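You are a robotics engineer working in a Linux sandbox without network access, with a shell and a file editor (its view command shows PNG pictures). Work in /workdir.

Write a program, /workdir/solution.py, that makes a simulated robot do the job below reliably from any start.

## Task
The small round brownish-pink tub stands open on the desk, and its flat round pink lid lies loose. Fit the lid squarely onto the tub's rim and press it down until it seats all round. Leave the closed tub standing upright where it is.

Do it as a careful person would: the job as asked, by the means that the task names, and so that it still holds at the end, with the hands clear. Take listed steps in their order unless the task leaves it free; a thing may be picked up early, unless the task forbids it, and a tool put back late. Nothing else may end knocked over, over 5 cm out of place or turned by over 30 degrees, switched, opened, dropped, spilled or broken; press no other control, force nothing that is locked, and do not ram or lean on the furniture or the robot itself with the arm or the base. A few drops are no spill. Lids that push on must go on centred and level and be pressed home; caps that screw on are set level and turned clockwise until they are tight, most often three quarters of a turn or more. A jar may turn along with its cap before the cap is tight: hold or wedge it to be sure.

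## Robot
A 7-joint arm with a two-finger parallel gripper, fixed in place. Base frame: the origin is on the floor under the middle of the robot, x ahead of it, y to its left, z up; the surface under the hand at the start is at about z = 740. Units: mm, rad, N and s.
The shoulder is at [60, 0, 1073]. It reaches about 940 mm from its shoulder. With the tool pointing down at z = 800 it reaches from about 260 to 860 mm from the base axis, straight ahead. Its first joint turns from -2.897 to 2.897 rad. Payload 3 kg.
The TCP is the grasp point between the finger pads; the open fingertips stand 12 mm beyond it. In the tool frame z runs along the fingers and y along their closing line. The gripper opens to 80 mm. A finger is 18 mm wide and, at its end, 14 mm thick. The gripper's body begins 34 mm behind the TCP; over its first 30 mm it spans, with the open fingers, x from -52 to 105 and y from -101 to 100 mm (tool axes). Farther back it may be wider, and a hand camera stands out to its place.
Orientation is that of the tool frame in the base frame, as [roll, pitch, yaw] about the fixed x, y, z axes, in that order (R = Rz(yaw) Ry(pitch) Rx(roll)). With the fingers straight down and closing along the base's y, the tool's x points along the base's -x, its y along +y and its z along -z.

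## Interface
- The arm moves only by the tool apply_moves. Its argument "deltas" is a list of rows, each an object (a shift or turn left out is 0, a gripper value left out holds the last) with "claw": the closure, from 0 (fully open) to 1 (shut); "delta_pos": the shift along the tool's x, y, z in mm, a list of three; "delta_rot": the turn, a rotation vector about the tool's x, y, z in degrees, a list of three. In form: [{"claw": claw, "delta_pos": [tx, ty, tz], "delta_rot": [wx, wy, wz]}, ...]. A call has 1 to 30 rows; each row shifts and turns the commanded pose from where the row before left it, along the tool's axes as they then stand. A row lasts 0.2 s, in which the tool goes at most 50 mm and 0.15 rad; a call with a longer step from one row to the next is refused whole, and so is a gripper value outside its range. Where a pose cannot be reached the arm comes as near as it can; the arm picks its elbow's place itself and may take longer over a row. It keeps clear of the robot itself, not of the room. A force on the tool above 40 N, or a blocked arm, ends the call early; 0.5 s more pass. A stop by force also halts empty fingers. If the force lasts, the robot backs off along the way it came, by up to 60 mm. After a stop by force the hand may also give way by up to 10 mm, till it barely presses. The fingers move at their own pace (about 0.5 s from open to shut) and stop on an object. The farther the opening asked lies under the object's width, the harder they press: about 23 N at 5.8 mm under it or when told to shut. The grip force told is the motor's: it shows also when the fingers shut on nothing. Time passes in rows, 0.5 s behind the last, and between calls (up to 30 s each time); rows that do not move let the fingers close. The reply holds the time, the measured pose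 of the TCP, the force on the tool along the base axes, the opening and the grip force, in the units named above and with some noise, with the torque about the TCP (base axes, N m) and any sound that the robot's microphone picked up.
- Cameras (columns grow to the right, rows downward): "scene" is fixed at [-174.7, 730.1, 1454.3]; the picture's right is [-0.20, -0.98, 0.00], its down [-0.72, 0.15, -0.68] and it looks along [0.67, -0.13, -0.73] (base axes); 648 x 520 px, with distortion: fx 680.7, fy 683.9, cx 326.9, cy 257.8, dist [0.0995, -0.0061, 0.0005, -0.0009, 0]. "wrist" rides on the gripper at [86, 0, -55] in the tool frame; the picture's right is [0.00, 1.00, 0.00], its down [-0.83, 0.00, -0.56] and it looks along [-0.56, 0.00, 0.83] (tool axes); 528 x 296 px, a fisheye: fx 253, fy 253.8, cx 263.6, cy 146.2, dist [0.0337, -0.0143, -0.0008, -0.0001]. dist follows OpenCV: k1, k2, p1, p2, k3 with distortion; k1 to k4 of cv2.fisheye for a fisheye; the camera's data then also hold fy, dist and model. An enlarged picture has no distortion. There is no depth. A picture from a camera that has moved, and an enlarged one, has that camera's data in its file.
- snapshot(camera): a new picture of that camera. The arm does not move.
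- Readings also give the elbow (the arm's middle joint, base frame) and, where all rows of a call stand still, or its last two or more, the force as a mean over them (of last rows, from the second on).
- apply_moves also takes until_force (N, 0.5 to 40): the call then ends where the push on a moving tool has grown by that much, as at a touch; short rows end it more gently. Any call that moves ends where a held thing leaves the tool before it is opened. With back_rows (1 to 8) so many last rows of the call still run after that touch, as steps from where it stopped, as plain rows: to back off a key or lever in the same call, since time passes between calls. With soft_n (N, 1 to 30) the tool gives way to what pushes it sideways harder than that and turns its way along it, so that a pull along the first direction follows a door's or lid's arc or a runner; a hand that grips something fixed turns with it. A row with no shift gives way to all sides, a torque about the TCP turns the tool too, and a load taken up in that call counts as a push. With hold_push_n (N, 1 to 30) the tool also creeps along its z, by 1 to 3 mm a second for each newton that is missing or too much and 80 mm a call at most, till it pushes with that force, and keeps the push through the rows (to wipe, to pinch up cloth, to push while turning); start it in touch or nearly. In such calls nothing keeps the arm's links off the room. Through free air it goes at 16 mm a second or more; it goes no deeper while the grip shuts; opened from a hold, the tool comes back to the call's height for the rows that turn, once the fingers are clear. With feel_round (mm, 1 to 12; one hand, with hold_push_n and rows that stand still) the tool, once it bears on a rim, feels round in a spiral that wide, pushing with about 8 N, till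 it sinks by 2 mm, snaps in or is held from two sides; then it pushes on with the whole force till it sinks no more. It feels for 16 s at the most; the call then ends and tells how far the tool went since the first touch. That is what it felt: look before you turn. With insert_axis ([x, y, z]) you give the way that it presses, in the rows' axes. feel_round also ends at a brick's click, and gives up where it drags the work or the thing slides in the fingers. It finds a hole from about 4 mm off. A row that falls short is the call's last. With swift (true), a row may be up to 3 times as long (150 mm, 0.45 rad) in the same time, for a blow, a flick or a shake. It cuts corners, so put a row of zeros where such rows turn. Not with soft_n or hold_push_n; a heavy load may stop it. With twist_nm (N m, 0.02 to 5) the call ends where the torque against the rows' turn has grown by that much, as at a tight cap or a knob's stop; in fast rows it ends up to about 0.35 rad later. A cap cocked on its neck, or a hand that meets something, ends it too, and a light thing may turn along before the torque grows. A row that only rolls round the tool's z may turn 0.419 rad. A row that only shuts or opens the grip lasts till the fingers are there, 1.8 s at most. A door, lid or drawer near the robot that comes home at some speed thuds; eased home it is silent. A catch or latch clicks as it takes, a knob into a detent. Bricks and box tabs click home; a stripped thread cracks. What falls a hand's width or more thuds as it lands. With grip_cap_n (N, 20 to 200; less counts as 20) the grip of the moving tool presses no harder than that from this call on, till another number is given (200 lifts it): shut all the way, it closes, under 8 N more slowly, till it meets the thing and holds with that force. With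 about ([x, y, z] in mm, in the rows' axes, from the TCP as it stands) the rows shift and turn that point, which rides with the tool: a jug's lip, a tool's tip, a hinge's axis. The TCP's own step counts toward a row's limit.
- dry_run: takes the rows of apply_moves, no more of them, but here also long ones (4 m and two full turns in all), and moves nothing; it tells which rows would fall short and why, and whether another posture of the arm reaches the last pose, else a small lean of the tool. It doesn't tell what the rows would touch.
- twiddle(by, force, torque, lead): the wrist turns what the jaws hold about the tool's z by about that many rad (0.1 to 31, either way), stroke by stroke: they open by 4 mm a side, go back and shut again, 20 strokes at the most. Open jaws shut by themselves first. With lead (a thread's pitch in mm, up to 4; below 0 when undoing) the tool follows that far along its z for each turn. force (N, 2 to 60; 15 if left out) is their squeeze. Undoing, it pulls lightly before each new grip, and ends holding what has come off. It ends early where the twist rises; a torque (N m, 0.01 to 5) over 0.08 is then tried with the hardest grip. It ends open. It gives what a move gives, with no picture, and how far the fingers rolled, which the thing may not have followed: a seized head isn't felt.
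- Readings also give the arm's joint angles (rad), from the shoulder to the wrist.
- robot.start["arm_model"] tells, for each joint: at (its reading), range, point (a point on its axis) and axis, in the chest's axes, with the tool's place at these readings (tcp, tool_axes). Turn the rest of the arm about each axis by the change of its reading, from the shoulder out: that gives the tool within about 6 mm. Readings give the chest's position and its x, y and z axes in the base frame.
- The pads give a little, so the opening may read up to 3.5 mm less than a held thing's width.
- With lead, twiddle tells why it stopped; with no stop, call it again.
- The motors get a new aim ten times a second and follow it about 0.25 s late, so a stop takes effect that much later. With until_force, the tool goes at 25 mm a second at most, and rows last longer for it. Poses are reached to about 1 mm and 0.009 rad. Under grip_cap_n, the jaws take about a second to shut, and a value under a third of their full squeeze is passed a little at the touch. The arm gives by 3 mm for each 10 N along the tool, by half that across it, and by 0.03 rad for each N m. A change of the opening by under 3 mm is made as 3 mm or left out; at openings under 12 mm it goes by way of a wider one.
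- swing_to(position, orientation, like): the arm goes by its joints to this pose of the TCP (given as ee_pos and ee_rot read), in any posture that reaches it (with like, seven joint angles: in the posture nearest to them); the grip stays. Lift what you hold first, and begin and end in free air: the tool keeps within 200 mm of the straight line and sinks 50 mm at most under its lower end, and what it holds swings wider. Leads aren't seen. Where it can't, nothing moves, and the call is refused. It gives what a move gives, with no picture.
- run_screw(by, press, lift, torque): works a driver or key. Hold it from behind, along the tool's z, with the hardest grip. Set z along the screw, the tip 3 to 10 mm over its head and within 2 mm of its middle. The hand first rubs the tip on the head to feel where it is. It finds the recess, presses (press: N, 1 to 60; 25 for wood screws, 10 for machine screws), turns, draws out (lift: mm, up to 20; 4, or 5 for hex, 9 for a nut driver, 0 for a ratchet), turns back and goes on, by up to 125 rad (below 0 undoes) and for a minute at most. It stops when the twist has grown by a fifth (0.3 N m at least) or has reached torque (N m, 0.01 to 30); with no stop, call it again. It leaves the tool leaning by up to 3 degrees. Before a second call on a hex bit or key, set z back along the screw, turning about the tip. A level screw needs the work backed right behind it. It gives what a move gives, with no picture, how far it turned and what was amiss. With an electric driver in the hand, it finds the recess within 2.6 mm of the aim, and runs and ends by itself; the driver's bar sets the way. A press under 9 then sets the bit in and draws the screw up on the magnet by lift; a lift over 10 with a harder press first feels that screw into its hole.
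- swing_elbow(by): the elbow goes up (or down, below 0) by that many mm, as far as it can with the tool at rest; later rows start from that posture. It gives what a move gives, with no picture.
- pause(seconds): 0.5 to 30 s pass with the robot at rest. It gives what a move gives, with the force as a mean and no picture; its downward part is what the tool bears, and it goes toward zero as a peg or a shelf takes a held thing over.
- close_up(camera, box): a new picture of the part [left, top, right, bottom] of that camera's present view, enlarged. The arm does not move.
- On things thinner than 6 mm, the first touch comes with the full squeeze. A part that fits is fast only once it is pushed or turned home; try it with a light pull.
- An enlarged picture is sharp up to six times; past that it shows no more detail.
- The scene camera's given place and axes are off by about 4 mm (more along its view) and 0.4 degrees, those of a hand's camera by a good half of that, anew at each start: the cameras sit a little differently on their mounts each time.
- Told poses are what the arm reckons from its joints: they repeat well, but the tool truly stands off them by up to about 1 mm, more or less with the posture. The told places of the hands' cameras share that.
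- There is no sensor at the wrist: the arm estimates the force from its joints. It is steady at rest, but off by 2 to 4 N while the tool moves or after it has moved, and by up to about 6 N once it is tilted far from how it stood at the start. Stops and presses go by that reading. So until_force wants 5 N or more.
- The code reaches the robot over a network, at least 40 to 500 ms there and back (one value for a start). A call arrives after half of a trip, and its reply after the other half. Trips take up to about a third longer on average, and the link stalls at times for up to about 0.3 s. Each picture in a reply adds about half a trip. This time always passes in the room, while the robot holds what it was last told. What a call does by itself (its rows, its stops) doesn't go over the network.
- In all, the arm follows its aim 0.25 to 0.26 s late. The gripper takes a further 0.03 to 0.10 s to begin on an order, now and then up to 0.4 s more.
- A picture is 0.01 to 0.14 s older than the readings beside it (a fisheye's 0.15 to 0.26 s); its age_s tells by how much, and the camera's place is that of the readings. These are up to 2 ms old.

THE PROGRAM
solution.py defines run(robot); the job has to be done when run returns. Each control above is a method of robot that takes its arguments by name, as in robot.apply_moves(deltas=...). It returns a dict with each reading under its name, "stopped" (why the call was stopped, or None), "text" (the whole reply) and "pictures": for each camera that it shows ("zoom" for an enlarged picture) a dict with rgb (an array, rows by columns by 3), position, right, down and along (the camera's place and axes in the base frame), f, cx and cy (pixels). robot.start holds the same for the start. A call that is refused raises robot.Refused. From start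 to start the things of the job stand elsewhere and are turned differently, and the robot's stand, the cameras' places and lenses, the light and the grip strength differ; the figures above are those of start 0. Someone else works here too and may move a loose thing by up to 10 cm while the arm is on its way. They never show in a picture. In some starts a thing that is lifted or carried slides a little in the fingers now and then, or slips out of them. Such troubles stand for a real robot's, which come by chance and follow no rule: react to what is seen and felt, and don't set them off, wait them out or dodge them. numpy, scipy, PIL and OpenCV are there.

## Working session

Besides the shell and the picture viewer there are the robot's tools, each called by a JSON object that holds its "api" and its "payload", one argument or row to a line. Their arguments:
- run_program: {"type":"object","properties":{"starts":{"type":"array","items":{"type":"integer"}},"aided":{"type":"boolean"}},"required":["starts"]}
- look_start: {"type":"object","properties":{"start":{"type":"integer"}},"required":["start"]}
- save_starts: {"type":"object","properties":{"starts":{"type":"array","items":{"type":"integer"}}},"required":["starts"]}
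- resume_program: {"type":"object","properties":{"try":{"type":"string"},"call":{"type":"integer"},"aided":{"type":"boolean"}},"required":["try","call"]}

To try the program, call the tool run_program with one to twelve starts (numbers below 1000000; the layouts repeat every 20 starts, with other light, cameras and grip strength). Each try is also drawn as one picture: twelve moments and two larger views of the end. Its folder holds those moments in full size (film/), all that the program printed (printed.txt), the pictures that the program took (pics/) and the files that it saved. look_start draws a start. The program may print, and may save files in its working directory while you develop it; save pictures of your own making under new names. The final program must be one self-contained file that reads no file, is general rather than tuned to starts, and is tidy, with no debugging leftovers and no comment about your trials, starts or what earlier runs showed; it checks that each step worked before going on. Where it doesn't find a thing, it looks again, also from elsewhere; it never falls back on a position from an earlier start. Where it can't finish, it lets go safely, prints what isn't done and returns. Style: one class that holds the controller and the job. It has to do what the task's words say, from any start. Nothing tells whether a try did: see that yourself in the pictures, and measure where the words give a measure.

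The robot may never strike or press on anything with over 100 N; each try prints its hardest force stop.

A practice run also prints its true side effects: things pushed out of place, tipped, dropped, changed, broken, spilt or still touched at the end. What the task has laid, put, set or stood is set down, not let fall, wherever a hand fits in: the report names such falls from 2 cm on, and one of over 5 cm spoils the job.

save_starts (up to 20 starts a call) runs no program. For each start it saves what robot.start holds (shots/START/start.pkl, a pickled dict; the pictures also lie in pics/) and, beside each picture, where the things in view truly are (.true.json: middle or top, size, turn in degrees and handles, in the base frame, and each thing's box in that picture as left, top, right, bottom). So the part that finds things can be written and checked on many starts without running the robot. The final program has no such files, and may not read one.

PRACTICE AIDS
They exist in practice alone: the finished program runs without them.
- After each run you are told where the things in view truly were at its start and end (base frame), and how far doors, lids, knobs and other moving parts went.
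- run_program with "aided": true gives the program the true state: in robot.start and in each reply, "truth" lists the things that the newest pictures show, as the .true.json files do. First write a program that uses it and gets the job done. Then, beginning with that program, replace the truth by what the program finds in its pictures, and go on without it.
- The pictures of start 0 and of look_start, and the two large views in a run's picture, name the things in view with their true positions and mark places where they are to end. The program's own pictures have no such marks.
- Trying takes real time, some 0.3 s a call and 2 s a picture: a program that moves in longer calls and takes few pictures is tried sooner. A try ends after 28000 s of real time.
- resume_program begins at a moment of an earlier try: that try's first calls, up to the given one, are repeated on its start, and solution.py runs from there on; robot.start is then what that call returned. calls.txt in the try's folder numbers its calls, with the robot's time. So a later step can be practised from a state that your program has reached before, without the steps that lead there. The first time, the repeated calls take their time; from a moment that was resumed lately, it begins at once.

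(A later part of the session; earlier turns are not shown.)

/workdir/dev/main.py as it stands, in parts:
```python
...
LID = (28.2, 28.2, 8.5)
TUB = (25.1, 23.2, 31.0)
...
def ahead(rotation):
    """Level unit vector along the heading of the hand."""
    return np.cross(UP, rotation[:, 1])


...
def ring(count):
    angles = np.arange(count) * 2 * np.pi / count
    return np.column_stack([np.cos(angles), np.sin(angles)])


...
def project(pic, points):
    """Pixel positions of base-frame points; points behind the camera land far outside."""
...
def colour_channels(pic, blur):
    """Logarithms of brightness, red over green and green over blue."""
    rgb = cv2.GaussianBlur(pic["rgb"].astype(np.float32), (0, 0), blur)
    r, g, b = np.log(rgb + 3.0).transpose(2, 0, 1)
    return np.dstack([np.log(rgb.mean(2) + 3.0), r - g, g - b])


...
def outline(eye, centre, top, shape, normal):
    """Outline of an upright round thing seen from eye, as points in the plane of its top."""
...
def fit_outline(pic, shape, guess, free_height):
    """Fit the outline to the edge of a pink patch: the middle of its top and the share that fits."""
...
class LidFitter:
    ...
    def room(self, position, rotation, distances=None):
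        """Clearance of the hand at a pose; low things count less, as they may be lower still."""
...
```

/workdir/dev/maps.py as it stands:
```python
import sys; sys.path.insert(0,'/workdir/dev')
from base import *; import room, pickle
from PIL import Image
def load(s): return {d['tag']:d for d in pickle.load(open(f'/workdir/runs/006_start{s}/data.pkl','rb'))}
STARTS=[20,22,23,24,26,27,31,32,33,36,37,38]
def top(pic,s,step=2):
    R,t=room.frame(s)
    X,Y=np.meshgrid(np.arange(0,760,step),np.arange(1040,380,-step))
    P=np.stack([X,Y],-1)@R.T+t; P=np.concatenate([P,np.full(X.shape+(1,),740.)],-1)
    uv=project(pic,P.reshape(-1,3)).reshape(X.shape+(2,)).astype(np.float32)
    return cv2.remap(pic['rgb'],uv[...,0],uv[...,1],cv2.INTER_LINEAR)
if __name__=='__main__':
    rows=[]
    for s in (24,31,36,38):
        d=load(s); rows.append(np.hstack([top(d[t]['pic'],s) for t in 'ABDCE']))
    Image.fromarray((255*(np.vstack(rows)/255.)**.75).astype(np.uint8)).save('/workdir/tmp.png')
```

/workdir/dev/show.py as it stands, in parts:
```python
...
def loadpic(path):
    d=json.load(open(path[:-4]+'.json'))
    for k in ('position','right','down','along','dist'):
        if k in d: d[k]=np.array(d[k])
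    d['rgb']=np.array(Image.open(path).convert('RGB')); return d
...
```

{"api": "run_program", "payload": {
  "starts": [41,58,51,46,47,44]
}}

```text
start 41: the program ran to its end; ended at 66 s after 41 calls; force stops 2, the hardest at 48 N; side effects: none; picture: runs/008_start41/film.png
truly, at the start (base frame, mm): small tub middle [356.0, 724.0, 756.0], turned -77.0 degrees; lid middle [290.0, 610.0, 745.0], turned 0.0 degrees; wireless mouse middle [21.0, 675.0, 761.0], turned -1.0 degrees; right mouse button middle [35.0, 701.0, 766.0], slid to -0.0 (shut 0.0, open 1.0); scroll wheel middle [21.0, 706.0, 767.0], turned to -0.0 degrees (shut 0.0, open 360.0); glass side door middle [22.0, 766.0, 1027.0], turned to -0.0 degrees (shut 0.0, open 110.0); left mouse button middle [7.0, 702.0, 766.0], slid to -0.0 (shut 0.0, open 1.0); wire nippers middle [396.0, 594.0, 746.0], turned 0.0 degrees; wire nippers handle middle [417.0, 582.0, 746.0], turned to -0.0 degrees (shut 0.0, open 32.0); work mat middle [-25.0, 714.0, 741.0], turned 0.0 degrees; bottom front fan rotor middle [192.0, 822.0, 869.0], turned to -0.0 degrees (shut 0.0, open 360.0); case screw middle [386.0, 669.0, 743.0], turned 0.0 degrees
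truly, at the end (base frame, mm): small tub middle [356.0, 724.0, 756.0], turned -80.0 degrees; lid middle [356.0, 724.0, 770.0], turned 40.0 degrees; wire nippers middle [396.0, 594.0, 746.0], turned 0.0 degrees; case screw middle [386.0, 669.0, 743.0], turned 0.0 degrees; wire nippers handle middle [417.0, 582.0, 746.0], turned to -0.0 degrees (shut 0.0, open 32.0); small pliers middle [446.0, 799.0, 747.0], turned 0.0 degrees; small pliers handle middle [479.0, 791.0, 754.0], turned to 0.0 degrees (shut 0.0, open 32.0); combination pliers middle [499.0, 794.0, 746.0], turned 0.0 degrees; long screwdriver middle [549.0, 802.0, 753.0], turned -175.0 degrees; combination pliers handle middle [521.0, 771.0, 746.0], turned to 0.0 degrees (shut 0.0, open 32.0); long-handled pliers handle middle [460.0, 852.0, 745.0], turned to 0.0 degrees (shut 0.0, open 32.0); long-handled pliers middle [455.0, 900.0, 745.0], turned 0.0 degrees; front panel lead middle [404.0, 957.0, 944.0]; front panel plug middle [404.0, 957.0, 820.0], turned -7.0 degrees; sata plug middle [610.0, 874.0, 792.0], turned -13.0 degrees; memory stick middle [629.0, 869.0, 787.0], turned -86.0 degrees
truly, parts that move: right mouse button slides from 0 (shut) to 1 (open) mm: -0 at the start, -0 to -0 on the way, -0 at the end; scroll wheel turns from 0 (shut) to 360 (open) degrees: -0 at the start, -0 to -0 on the way, -0 at the end; glass side door turns from 0 (shut) to 110 (open) degrees: -0 at the start, -0 to -0 on the way, -0 at the end; left mouse button slides from 0 (shut) to 1 (open) mm: -0 at the start, -0 to -0 on the way, -0 at the end; wire nippers handle turns from 0 (shut) to 32 (open) degrees: -0 at the start, -0 to -0 on the way, -0 at the end; bottom front fan rotor turns from 0 (shut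) to 360 (open) degrees: -0 at the start, -0 to -0 on the way, -0 at the end; small pliers handle turns from 0 (shut) to 32 (open) degrees: 0 at the start, 0 to 0 on the way, 0 at the end; combination pliers handle turns from 0 (shut) to 32 (open) degrees: 0 at the start, 0 to 0 on the way, 0 at the end
The lid is seated on the tub.

start 58: the program ran to its end; ended at 66 s after 43 calls; force stops 0; side effects: none; picture: runs/008_start58/film.png
truly, at the start (base frame, mm): small tub middle [181.0, 789.0, 756.0], turned -4.0 degrees; cleaning dish middle [570.0, 90.0, 758.0], turned 0.0 degrees; spares box middle [700.0, 510.0, 830.0], turned -90.0 degrees
truly, at the end (base frame, mm): small tub middle [180.0, 790.0, 756.0], turned -4.0 degrees; lid middle [180.0, 790.0, 770.0], turned 21.0 degrees; case screw middle [336.0, 769.0, 743.0], turned 0.0 degrees; wire nippers middle [346.0, 694.0, 746.0], turned 0.0 degrees; wire nippers handle middle [367.0, 682.0, 746.0], turned to -0.0 degrees (shut 0.0, open 32.0); small pliers middle [396.0, 899.0, 747.0], turned 0.0 degrees; small pliers handle middle [429.0, 891.0, 754.0], turned to 0.0 degrees (shut 0.0, open 32.0); combination pliers middle [449.0, 894.0, 746.0], turned 0.0 degrees; combination pliers handle middle [471.0, 871.0, 746.0], turned to 0.0 degrees (shut 0.0, open 32.0); long screwdriver middle [499.0, 902.0, 753.0], turned -175.0 degrees; long-handled pliers handle middle [410.0, 952.0, 745.0], turned to 0.0 degrees (shut 0.0, open 32.0); right mouse button middle [-15.0, 801.0, 766.0], slid to -0.0 (shut 0.0, open 1.0); scroll wheel middle [-29.0, 806.0, 767.0], turned to -0.0 degrees (shut 0.0, open 360.0); front panel lead middle [354.0, 1057.0, 943.0]; long-handled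 pliers middle [405.0, 1000.0, 745.0], turned 0.0 degrees; wireless mouse middle [-29.0, 775.0, 761.0], turned -1.0 degrees
truly, parts that move: wire nippers handle turns from 0 (shut) to 32 (open) degrees: -0 at the start, -0 to -0 on the way, -0 at the end; glass side door turns from 0 (shut) to 110 (open) degrees: -0 at the start, -0 to -0 on the way, -0 at the end; right mouse button slides from 0 (shut) to 1 (open) mm: -0 at the start, -0 to -0 on the way, -0 at the end; small pliers handle turns from 0 (shut) to 32 (open) degrees: 0 at the start, 0 to 0 on the way, 0 at the end; combination pliers handle turns from 0 (shut) to 32 (open) degrees: 0 at the start, 0 to 0 on the way, 0 at the end; long-handled pliers handle turns from 0 (shut) to 32 (open) degrees: 0 at the start, 0 to 0 on the way, 0 at the end; scroll wheel turns from 0 (shut) to 360 (open) degrees: -0 at the start, -0 to -0 on the way, -0 at the end; left mouse button slides from 0 (shut) to 1 (open) mm: -0 at the start, -0 to -0 on the way, -0 at the end
The lid is seated on the tub.

start 51: the program ran to its end; ended at 83 s after 41 calls; force stops 0; side effects: none; picture: runs/008_start51/film.png
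truly, at the start (base frame, mm): small tub middle [465.0, 599.0, 756.0], turned -169.0 degrees; lid middle [240.0, 610.0, 745.0], turned 0.0 degrees; wire nippers handle middle [367.0, 582.0, 746.0], turned to -0.0 degrees (shut 0.0, open 32.0); wire nippers middle [346.0, 594.0, 746.0], turned 0.0 degrees; case screw middle [336.0, 669.0, 743.0], turned 0.0 degrees; wireless mouse middle [-29.0, 675.0, 761.0], turned -1.0 degrees
truly, at the end (base frame, mm): small tub middle [466.0, 599.0, 756.0], turned -169.0 degrees; lid middle [466.0, 599.0, 770.0], turned -18.0 degrees; wire nippers handle middle [367.0, 582.0, 746.0], turned to -0.0 degrees (shut 0.0, open 32.0); wire nippers middle [346.0, 594.0, 746.0], turned 0.0 degrees; case screw middle [336.0, 669.0, 743.0], turned 0.0 degrees; long screwdriver middle [499.0, 802.0, 753.0], turned -175.0 degrees; combination pliers middle [449.0, 794.0, 746.0], turned 0.0 degrees; small pliers handle middle [429.0, 791.0, 754.0], turned to 0.0 degrees (shut 0.0, open 32.0); combination pliers handle middle [471.0, 771.0, 746.0], turned to 0.0 degrees (shut 0.0, open 32.0); small pliers middle [396.0, 799.0, 747.0], turned 0.0 degrees; long-handled pliers handle middle [410.0, 852.0, 745.0], turned to 0.0 degrees (shut 0.0, open 32.0); long-handled pliers middle [405.0, 900.0, 745.0], turned 0.0 degrees; sata plug middle [560.0, 874.0, 792.0], turned -13.0 degrees; short black lead barrel plug middle [642.0, 806.0, 788.0], turned 0.0 degrees; memory stick middle [579.0, 869.0, 787.0], turned -86.0 degrees; spares box middle [700.0, 410.0, 830.0], turned -90.0 degrees
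truly, parts that move: wire nippers handle turns from 0 (shut) to 32 (open) degrees: -0 at the start, -0 to -0 on the way, -0 at the end; right mouse button slides from 0 (shut) to 1 (open) mm: -0 at the start, -0 to -0 on the way, -0 at the end; scroll wheel turns from 0 (shut) to 360 (open) degrees: -0 at the start, -0 to -0 on the way, -0 at the end; left mouse button slides from 0 (shut) to 1 (open) mm: -0 at the start, -0 to -0 on the way, -0 at the end; glass side door turns from 0 (shut) to 110 (open) degrees: -0 at the start, -0 to -0 on the way, -0 at the end; small pliers handle turns from 0 (shut) to 32 (open) degrees: 0 at the start, 0 to 0 on the way, 0 at the end; combination pliers handle turns from 0 (shut) to 32 (open) degrees: 0 at the start, 0 to 0 on the way, 0 at the end; long-handled pliers handle turns from 0 (shut) to 32 (open) degrees: 0 at the start, 0 to 0 on the way, 0 at the end
The lid is seated on the tub.

start 46: the program ran to its end; ended at 54 s after 32 calls; force stops 0; side effects: none; picture: runs/008_start46/film.png
truly, at the start (base frame, mm): small tub middle [762.0, 419.0, 756.0], turned 109.0 degrees; wireless mouse middle [527.0, 568.0, 761.0], turned -46.0 degrees; left mouse button middle [536.0, 597.0, 766.0], slid to -0.0 (shut 0.0, open 1.0); right mouse button middle [556.0, 577.0, 766.0], slid to -0.0 (shut 0.0, open 1.0); glass side door middle [592.0, 632.0, 1027.0], turned to -0.0 degrees (shut 0.0, open 110.0); work mat middle [522.0, 629.0, 741.0], turned -45.0 degrees; lid middle [672.0, 332.0, 745.0], turned -45.0 degrees
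truly, at the end (base frame, mm): small tub middle [764.0, 420.0, 756.0], turned 109.0 degrees; lid middle [764.0, 420.0, 770.0], turned -28.0 degrees; case screw middle [781.0, 307.0, 743.0], turned -45.0 degrees; wire nippers middle [736.0, 246.0, 746.0], turned -45.0 degrees; wire nippers handle middle [742.0, 223.0, 746.0], turned to -0.0 degrees (shut 0.0, open 32.0); small pliers middle [916.0, 355.0, 747.0], turned -45.0 degrees; small pliers handle middle [933.0, 327.0, 754.0], turned to 0.0 degrees (shut 0.0, open 32.0); combination pliers middle [950.0, 315.0, 746.0], turned -45.0 degrees; combination pliers handle middle [949.0, 283.0, 746.0], turned to 0.0 degrees (shut 0.0, open 32.0); long screwdriver middle [991.0, 285.0, 753.0], turned 140.0 degrees; long-handled pliers handle middle [963.0, 384.0, 745.0], turned to 0.0 degrees (shut 0.0, open 32.0); long-handled pliers middle [993.0, 421.0, 745.0], turned -45.0 degrees; front panel lead middle [997.0, 497.0, 943.0]; front panel plug middle [997.0, 497.0, 820.0], turned -52.0 degrees; right mouse button middle [556.0, 577.0, 766.0], slid to -0.0 (shut 0.0, open 1.0); scroll wheel middle [549.0, 590.0, 767.0], turned to -0.0 degrees (shut 0.0, open 360.0)
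truly, parts that move: left mouse button slides from 0 (shut) to 1 (open) mm: -0 at the start, -0 to -0 on the way, -0 at the end; right mouse button slides from 0 (shut) to 1 (open) mm: -0 at the start, -0 to -0 on the way, -0 at the end; glass side door turns from 0 (shut) to 110 (open) degrees: -0 at the start, -0 to -0 on the way, -0 at the end; wire nippers handle turns from 0 (shut) to 32 (open) degrees: -0 at the start, -0 to -0 on the way, -0 at the end; computer power button slides from 0 (shut) to 2 (open) mm: -0 at the start, -0 to -0 on the way, -0 at the end; small pliers handle turns from 0 (shut) to 32 (open) degrees: 0 at the start, 0 to 0 on the way, 0 at the end; combination pliers handle turns from 0 (shut) to 32 (open) degrees: 0 at the start, 0 to 0 on the way, 0 at the end; long-handled pliers handle turns from 0 (shut) to 32 (open) degrees: 0 at the start, 0 to 0 on the way, 0 at the end
The lid is seated on the tub.

start 47: the program ran to its end; ended at 44 s after 31 calls; force stops 0; side effects: none; picture: runs/008_start47/film.png
truly, at the start (base frame, mm): small tub middle [275.0, 688.0, 756.0], turned 163.0 degrees; wire nippers handle middle [417.0, 582.0, 746.0], turned to -0.0 degrees (shut 0.0, open 32.0); wire nippers middle [396.0, 594.0, 746.0], turned 0.0 degrees; lid middle [290.0, 610.0, 745.0], turned 0.0 degrees; case screw middle [386.0, 669.0, 743.0], turned 0.0 degrees; spares box middle [750.0, 410.0, 830.0], turned -90.0 degrees; long screwdriver middle [549.0, 802.0, 753.0], turned -175.0 degrees
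truly, at the end (base frame, mm): small tub middle [275.0, 689.0, 756.0], turned 163.0 degrees; lid middle [275.0, 689.0, 770.0], turned 16.0 degrees; wire nippers middle [396.0, 594.0, 746.0], turned 0.0 degrees; case screw middle [386.0, 669.0, 743.0], turned 0.0 degrees; wire nippers handle middle [417.0, 582.0, 746.0], turned to -0.0 degrees (shut 0.0, open 32.0); bottom front fan rotor middle [192.0, 822.0, 869.0], turned to -0.0 degrees (shut 0.0, open 360.0); middle front fan rotor middle [192.0, 823.0, 988.0], turned to -0.0 degrees (shut 0.0, open 360.0); small pliers middle [446.0, 799.0, 747.0], turned 0.0 degrees; small pliers handle middle [479.0, 791.0, 754.0], turned to 0.0 degrees (shut 0.0, open 32.0); combination pliers middle [499.0, 794.0, 746.0], turned 0.0 degrees; long screwdriver middle [549.0, 802.0, 753.0], turned -175.0 degrees; combination pliers handle middle [521.0, 771.0, 746.0], turned to 0.0 degrees (shut 0.0, open 32.0); long-handled pliers handle middle [460.0, 852.0, 745.0], turned to 0.0 degrees (shut 0.0, open 32.0); right mouse button middle [35.0, 701.0, 766.0], slid to -0.0 (shut 0.0, open 1.0); wireless mouse middle [21.0, 675.0, 761.0], turned -1.0 degrees; scroll wheel middle [21.0, 706.0, 767.0], turned to -0.0 degrees (shut 0.0, open 360.0)
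truly, parts that move: wire nippers handle turns from 0 (shut) to 32 (open) degrees: -0 at the start, -0 to -0 on the way, -0 at the end; glass side door turns from 0 (shut) to 110 (open) degrees: -0 at the start, -0 to -0 on the way, -0 at the end; middle front fan rotor turns from 0 (shut) to 360 (open) degrees: -0 at the start, -0 to -0 on the way, -0 at the end; bottom front fan rotor turns from 0 (shut) to 360 (open) degrees: -0 at the start, -0 to -0 on the way, -0 at the end; right mouse button slides from 0 (shut) to 1 (open) mm: -0 at the start, -0 to -0 on the way, -0 at the end; left mouse button slides from 0 (shut) to 1 (open) mm: -0 at the start, -0 to -0 on the way, -0 at the end; small pliers handle turns from 0 (shut) to 32 (open) degrees: 0 at the start, 0 to 0 on the way, 0 at the end; combination pliers handle turns from 0 (shut) to 32 (open) degrees: 0 at the start, 0 to 0 on the way, 0 at the end
The lid is seated on the tub.

start 44: the program ran to its end; ended at 51 s after 42 calls; force stops 0; side effects: none; picture: runs/008_start44/film.png
truly, at the start (base frame, mm): small tub middle [781.0, 352.0, 756.0], turned -140.0 degrees; wire nippers handle middle [671.0, 81.0, 746.0], turned to -0.0 degrees (shut 0.0, open 32.0); wire nippers middle [665.0, 105.0, 746.0], turned -45.0 degrees; spares box middle [785.0, -276.0, 830.0], turned -135.0 degrees; lid middle [601.0, 191.0, 745.0], turned -45.0 degrees
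truly, at the end (base frame, mm): lid middle [780.0, 355.0, 770.0], turned -8.0 degrees; small pliers middle [845.0, 214.0, 747.0], turned -45.0 degrees; front panel lead middle [927.0, 356.0, 943.0]; small pliers handle middle [862.0, 185.0, 754.0], turned to 0.0 degrees (shut 0.0, open 32.0); case screw middle [711.0, 165.0, 743.0], turned -45.0 degrees; long-handled pliers handle middle [892.0, 242.0, 745.0], turned to 0.0 degrees (shut 0.0, open 32.0); front panel plug middle [927.0, 356.0, 820.0], turned -52.0 degrees; combination pliers middle [879.0, 174.0, 746.0], turned -45.0 degrees; long-handled pliers middle [923.0, 280.0, 745.0], turned -45.0 degrees; combination pliers handle middle [878.0, 142.0, 746.0], turned to 0.0 degrees (shut 0.0, open 32.0); long screwdriver middle [920.0, 143.0, 753.0], turned 140.0 degrees; empty computer case middle [913.0, 476.0, 950.0], turned -52.0 degrees; tape roll middle [1008.0, 235.0, 746.0], turned -45.0 degrees; sata plug middle [1015.0, 151.0, 792.0], turned -58.0 degrees; memory stick middle [1025.0, 134.0, 787.0], turned -131.0 degrees; memory stick middle [1057.0, 116.0, 787.0], turned -134.0 degrees
truly, parts that move: wire nippers handle turns from 0 (shut) to 32 (open) degrees: -0 at the start, -0 to -0 on the way, -0 at the end; glass side door turns from 0 (shut) to 110 (open) degrees: -0 at the start, -0 to -0 on the way, -0 at the end; right mouse button slides from 0 (shut) to 1 (open) mm: -0 at the start, -0 to -0 on the way, -0 at the end; computer power button slides from 0 (shut) to 2 (open) mm: -0 at the start, -0 to -0 on the way, -0 at the end; scroll wheel turns from 0 (shut) to 360 (open) degrees: -0 at the start, -0 to -0 on the way, -0 at the end; left mouse button slides from 0 (shut) to 1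 (open) mm: -0 at the start, -0 to -0 on the way, -0 at the end; reset button slides from 0 (shut) to 2 (open) mm: -0 at the start, -0 to -0 on the way, -0 at the end; small pliers handle turns from 0 (shut) to 32 (open) degrees: 0 at the start, 0 to 0 on the way, 0 at the end
The lid is seated on the tub.
```

```bash
cd /workdir
for s in 41 58 51 46 47 44; do echo "== $s"; grep -v "^spot scene" runs/008_start$s/log.txt | sed 's/stopped in row/row/; s/: the force on the tool//; s/  */ /g' | cut -c1-110; done
```

```text
== 41
plan [38.43 39.8 ] [30. 40. 45.] @5
spot wrist True [292.94 609.88 747.26] 1.0 [-0.25 0.13 -0.08] @14
touch 740.42 row 7 [0.6, -2.2, -2.6] @19
grip 56.8 26.2 741.12 @21
planfit 31.91 75.0 34.27 @23
spot wrist False [357.68 725.48 769.8 ] 0.81 [-0.9 0.32 -0.03] @25
held [412.18 676.95 790.8 ] [ 1.02 1.67 -0.16] 0.84 @25
over [-0.3 -0.23 -0.3 ] 12.5 [0.7, -1.7, -3.5] @27
press True 26.2 row 18 [-0.2, -1.9, -1.2] @33
plan [28.79 28.79] [302.5 35. 302.5] @35
bump row 8 [-2.0, 0.2, -0.5] [286.1, 657.0, 935.8] @48
plan [28.08 28. ] [45. 40. 45.] @50
spot wrist True [359.12 723.69 773. ] 1.0 [-0.35 0.13 -0.07] @64
closed? [ 1.44 -1.79 0.7 ] @64
== 58
plan [25.19 34.62] [27.5 50. 42.5] @7
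spot wrist True [239.1 713.47 746.41] 1.0 [-0.24 0.13 -0.09] @17
touch 740.19 row 10 [0.7, -1.0, 1.1] @25
grip 57.0 26.5 741.09 @27
planfit 30.07 52.5 2.8 @29
plan [31.93 25.25] [27.5 45. 37.5] @32
spot wrist True [238.33 716.51 746. ] 1.0 [-0.18 0.13 -0.09] @33
touch 740.05 row 9 [0.9, 0.0, 0.9] @41
grip 57.0 25.9 741.25 @44
planfit 25.25 37.5 -2.9 @45
spot wrist False [178.57 792.74 767.82] 0.68 [-0.7 0.33 -0.02] @47
held [213.28 740.92 788.23] [ 0.05 0.31 -1.29] 0.98 @47
over [-0.09 0.97 1.4 ] 11.9 [0.8, -1.5, 0.2] @51
press True 26.8 row 19 [1.6, -1.5, 3.4] @57
plan [32.12 32.12] [70. 50. 70.] @61
spot wrist True [177.53 791.41 771.69] 0.94 [ 0.11 0.1 -0.1 ] @63
closed? [-1.04 -1.34 1.36] @63
== 51
plan [40. 38.76] [315. 40. 330.] @7
spot wrist True [244.12 614.27 754.09] 1.0 [-0.24 0.12 -0.08] @18
touch 740.72 row 8 [-0.2, 1.1, 1.3] @25
grip 56.8 44.1 740.92 @28
planfit 28.0 315.0 32.75 @30
spot wrist False [470.39 602.13 777.06] 1.0 [-0.72 0.29 -0.05] @33
held [403.81 586.73 799.85] [-0.17 2.53 2.25] 0.66 @33
over [-0.08 -0.21 0. ] 14.29 [-0.5, 1.2, -0.4] @37
press True 25.6 row 16 [-0.5, 0.1, 2.3] @43
plan [32.23 32.23] [70. 40. 70.] @46
bump row 6: the arm was blocked; t [0.1, 2.9, 0.2] [442.7, 511.0, 947.6] @61
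plan [28.93 28. ] [315. 40. 315.] @64
spot wrist True [470.99 601.91 779.25] 1.0 [-0.2 0.11 -0.09] @80
closed? [ 0.6 -0.22 -0.3 ] @80
== 46
plan [38.66 39.8 ] [35. 40. 45.] @7
spot wrist True [672.73 329.36 751.6 ] 1.0 [-0.24 0.11 -0.09] @17
touch 739.82 row 9 [0.5, 0.2, 2.1] @26
grip 57.1 43.9 740.22 @29
planfit 39.05 50.0 -18.31 @31
spot wrist False [764.13 416.18 774.59] 1.0 [-0.8 0.29 -0.03] @33
held [752.94 360.99 795.42] [ 1.26 -0.5 -0.29] 0.96 @33
over [-0.39 1.01 0.4 ] 12.33 [1.2, -0.8, -0.2] @38
press True 25.6 row 20 [-0.4, -0.2, 3.8] @44
plan [28.99 28. ] [45. 40. 45.] @49
spot wrist True [764.94 417.29 777.36] 1.0 [-0.24 0.12 -0.07] @50
closed? [0.81 1.11 0.27] @50
== 47
plan [38.43 39.8 ] [30. 40. 45.] @7
spot wrist True [288.87 610.73 752.76] 1.0 [-0.24 0.12 -0.08] @16
touch 740.42 row 9 [1.2, 0.4, 0.4] @23
grip 56.8 42.7 741.22 @26
planfit 28.0 45.0 8.19 @27
spot wrist False [273.24 688.88 774.23] 0.84 [-0.79 0.32 -0.04] @29
held [303.21 624.59 792.57] [-1.28 -0.82 -3.49] 0.98 @29
over [ 0.07 -0.29 -0.4 ] 9.84 [0.5, -1.8, 1.5] @32
press True 29.0 row 17 [-0.7, 0.8, 0.7] @38
plan [25.95 28. ] [45. 40. 45.] @40
spot wrist True [273.43 689.31 778.2 ] 1.0 [-0.24 0.12 -0.08] @42
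closed? [0.19 0.43 1.47] @42
== 44
plan [31.76 30.85] [25. 45. 62.5] @5
spot wrist True [602.25 188.49 748.69] 1.0 [-0.25 0.12 -0.08] @14
touch 740.04 row 10 [-0.2, -2.3, 2.3] @20
grip 57.2 38.0 740.84 @22
planfit 30.85 62.5 -33.04 @24
spot wrist False [782.72 351.62 771. ] 0.82 [-0.8 0.31 0. ] @27
held [786.25 290.04 793.26] [1.97 0.77 0.06] 1.0 @27
over [-0.37 -0.78 0.1 ] 13.76 [-1.1, -0.4, 0.3] @29
press False 31.61 row 14 [0.1, -0.6, 0.8] @34
planfit 34.79 67.5 -31.85 @36
spot wrist False [781.97 354.31 767.79] 0.52 [-0.82 0.32 0. ] @37
held [788.42 290.05 790. ] [ 1.7 3.92 -1.81] 0.94 @37
over [ 0.14 -0.55 -0.6 ] 13.72 [-0.3, -0.1, 0.2] @40
press True 27.31 row 16 [-1.9, -1.9, 3.1] @45
plan [22.31 26.95] [57.5 40. 60. ] @48
spot wrist True [782.09 353.32 773.86] 1.0 [-0.24 0.1 -0.07] @50
closed? [ 0.12 -0.99 3.57] @50
```

```bash
cd /workdir
cd dev && cat > t_near.py <<'E'
import sys,glob,re
from main import *; from show import loadpic; import room
from PIL import Image
tiles=[]
def draw(pic,shape,p):
    im=(255*(pic['rgb']/255.)**.7).astype(np.uint8)
    e=outline(pic['position'],p[:2],p[2],shape,ring(60)); uv=project(pic,np.c_[e,np.full(60,p[2])])
    for u in uv: cv2.circle(im,tuple(int(round(x)) for x in u),1,(0,255,0),-1)
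    o=np.zeros((528,528,3),np.uint8); o[:im.shape[0],:im.shape[1]]=im[:528,:528]; return o[40:490,40:490]
for run,n,shape,g in eval(sys.argv[1]):
    pic=loadpic(f'../runs/{run}/pics/{n:03d}_zoom.png'); p,sh=fit_outline(pic,shape,np.array(g,float),True); print(p.round(2),sh); tiles.append(draw(pic,shape,p))
Image.fromarray(np.hstack(tiles)).save('../tmp.png')
E
ls ../runs/008_start44/pics | grep png | tr '\n' ' '; ls ../runs/008_start58/pics | grep png | tr '\n' ' '
```

```text
000_scene.png 000_wrist.png 001_scene.png 002_zoom.png 003_zoom.png 004_wrist.png 006_wrist.png 011_wrist.png 012_zoom.png 023_wrist.png 024_zoom.png 025_wrist.png 026_zoom.png 034_wrist.png 035_zoom.png 036_wrist.png 037_zoom.png 047_wrist.png 048_zoom.png 000_scene.png 000_wrist.png 001_scene.png 002_zoom.png 003_zoom.png 004_wrist.png 007_wrist.png 012_wrist.png 013_zoom.png 026_wrist.png 027_zoom.png 037_wrist.png 038_zoom.png 039_wrist.png 040_zoom.png 051_wrist.png 052_zoom.png 
```

```bash
cd /workdir/dev && python t_near.py "[('008_start44',24,TUB,[782.72,351.62,771]),('008_start44',35,TUB,[781.97,354.31,767.79]),('008_start44',37,LID,[788.42,290.05,790]),('008_start58',38,TUB,[178.57,792.74,767.82])]"
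```

```text
[782.72 351.61 771.03] 0.8222222222222222
[781.98 354.29 767.82] 0.5222222222222223
[788.42 290.05 790.04] 0.9444444444444444
[178.56 792.75 767.8 ] 0.6555555555555556
```

View /workdir/tmp.png

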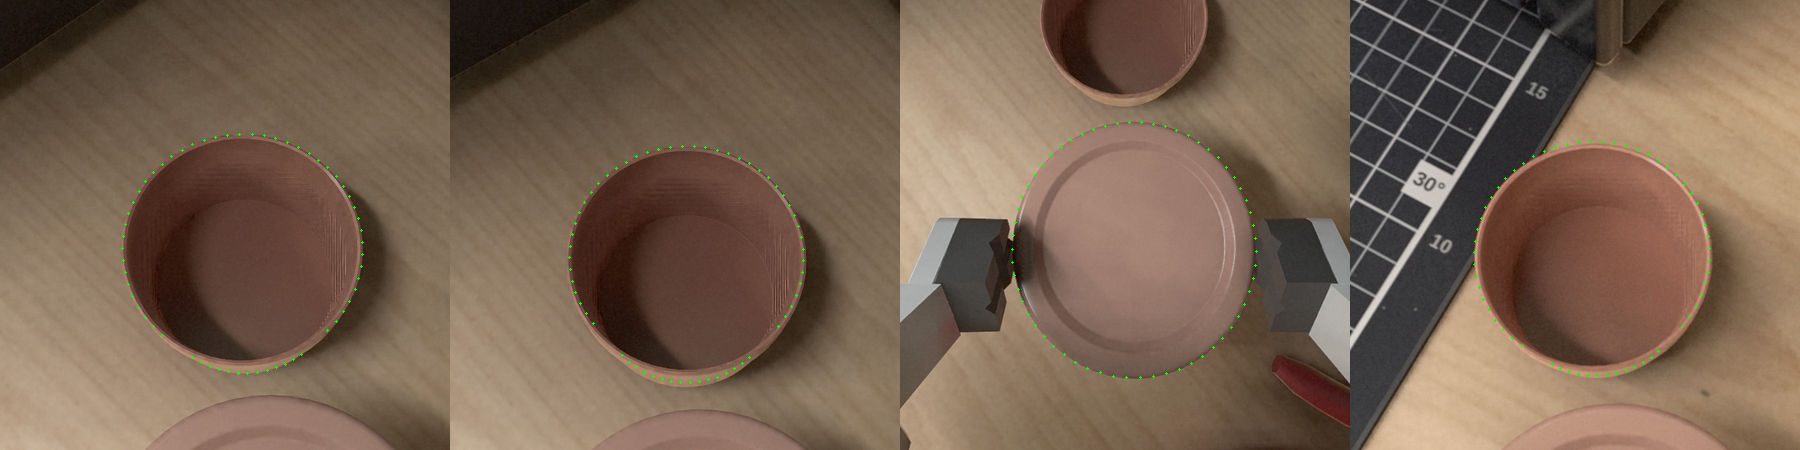

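```bash
cd /workdir/dev
cat > t_rim.py <<'E'
from maps import load, STARTS, room
import main; from main import *
np.set_printoptions(linewidth=220,precision=2,suppress=True,floatmode='fixed')
base=main.pinkness
D={s:load(s) for s in STARTS}
def err(s,tag,shape,c,top):
    pic=D[s][tag]['pic']; R=D[s][tag]['pose'][1]; p,sh=fit_outline(pic,shape,np.r_[c+[2,-2],top],True); e=p-np.r_[c,top]
    return np.array([e@ahead(R),e@R[:,1],e[2],sh])
L=np.array([err(s,'zlid',LID,room.lid(s),748.5) for s in STARTS])
for name,shape,k in (('now',TUB,0),('disc',(24.7,24.7,0),0),('disc+b.15',(24.7,24.7,0),.15),('disc+b.4',(24.7,24.7,0),.4),('disc+b1',(24.7,24.7,0),1)):
    main.pinkness=lambda pic,b:base(pic,b)-k*colour_channels(pic,b)[...,0]
    T=np.array([err(s,'ztub',shape,room.tub(s),771) for s in STARTS]); d=T-L
    print(name,'mean',d.mean(0)[:3],'sd',d.std(0)[:3],'share',np.sort(T[:,3])[:4])
print(L.mean(0))
E
python t_rim.py
```

```text
now mean [ 0.48  0.35 -0.05] sd [0.48 0.44 0.26] share [0.91 0.93 0.94 0.98]
disc mean [-0.18  0.35  2.12] sd [0.52 0.43 0.31] share [0.93 0.94 0.98 0.99]
disc+b.15 mean [0.10 0.58 1.41] sd [0.51 0.51 0.32] share [0.93 0.94 0.94 0.96]
disc+b.4 mean [ 1.16 -0.05 -2.56] sd [0.55 0.44 0.80] share [0.74 0.76 0.87 0.87]
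disc+b1 mean [ 1.38 -0.08 -3.51] sd [0.52 0.45 0.37] share [0.97 0.97 0.98 0.98]
[-0.10 -0.29  0.31  1.00]
```

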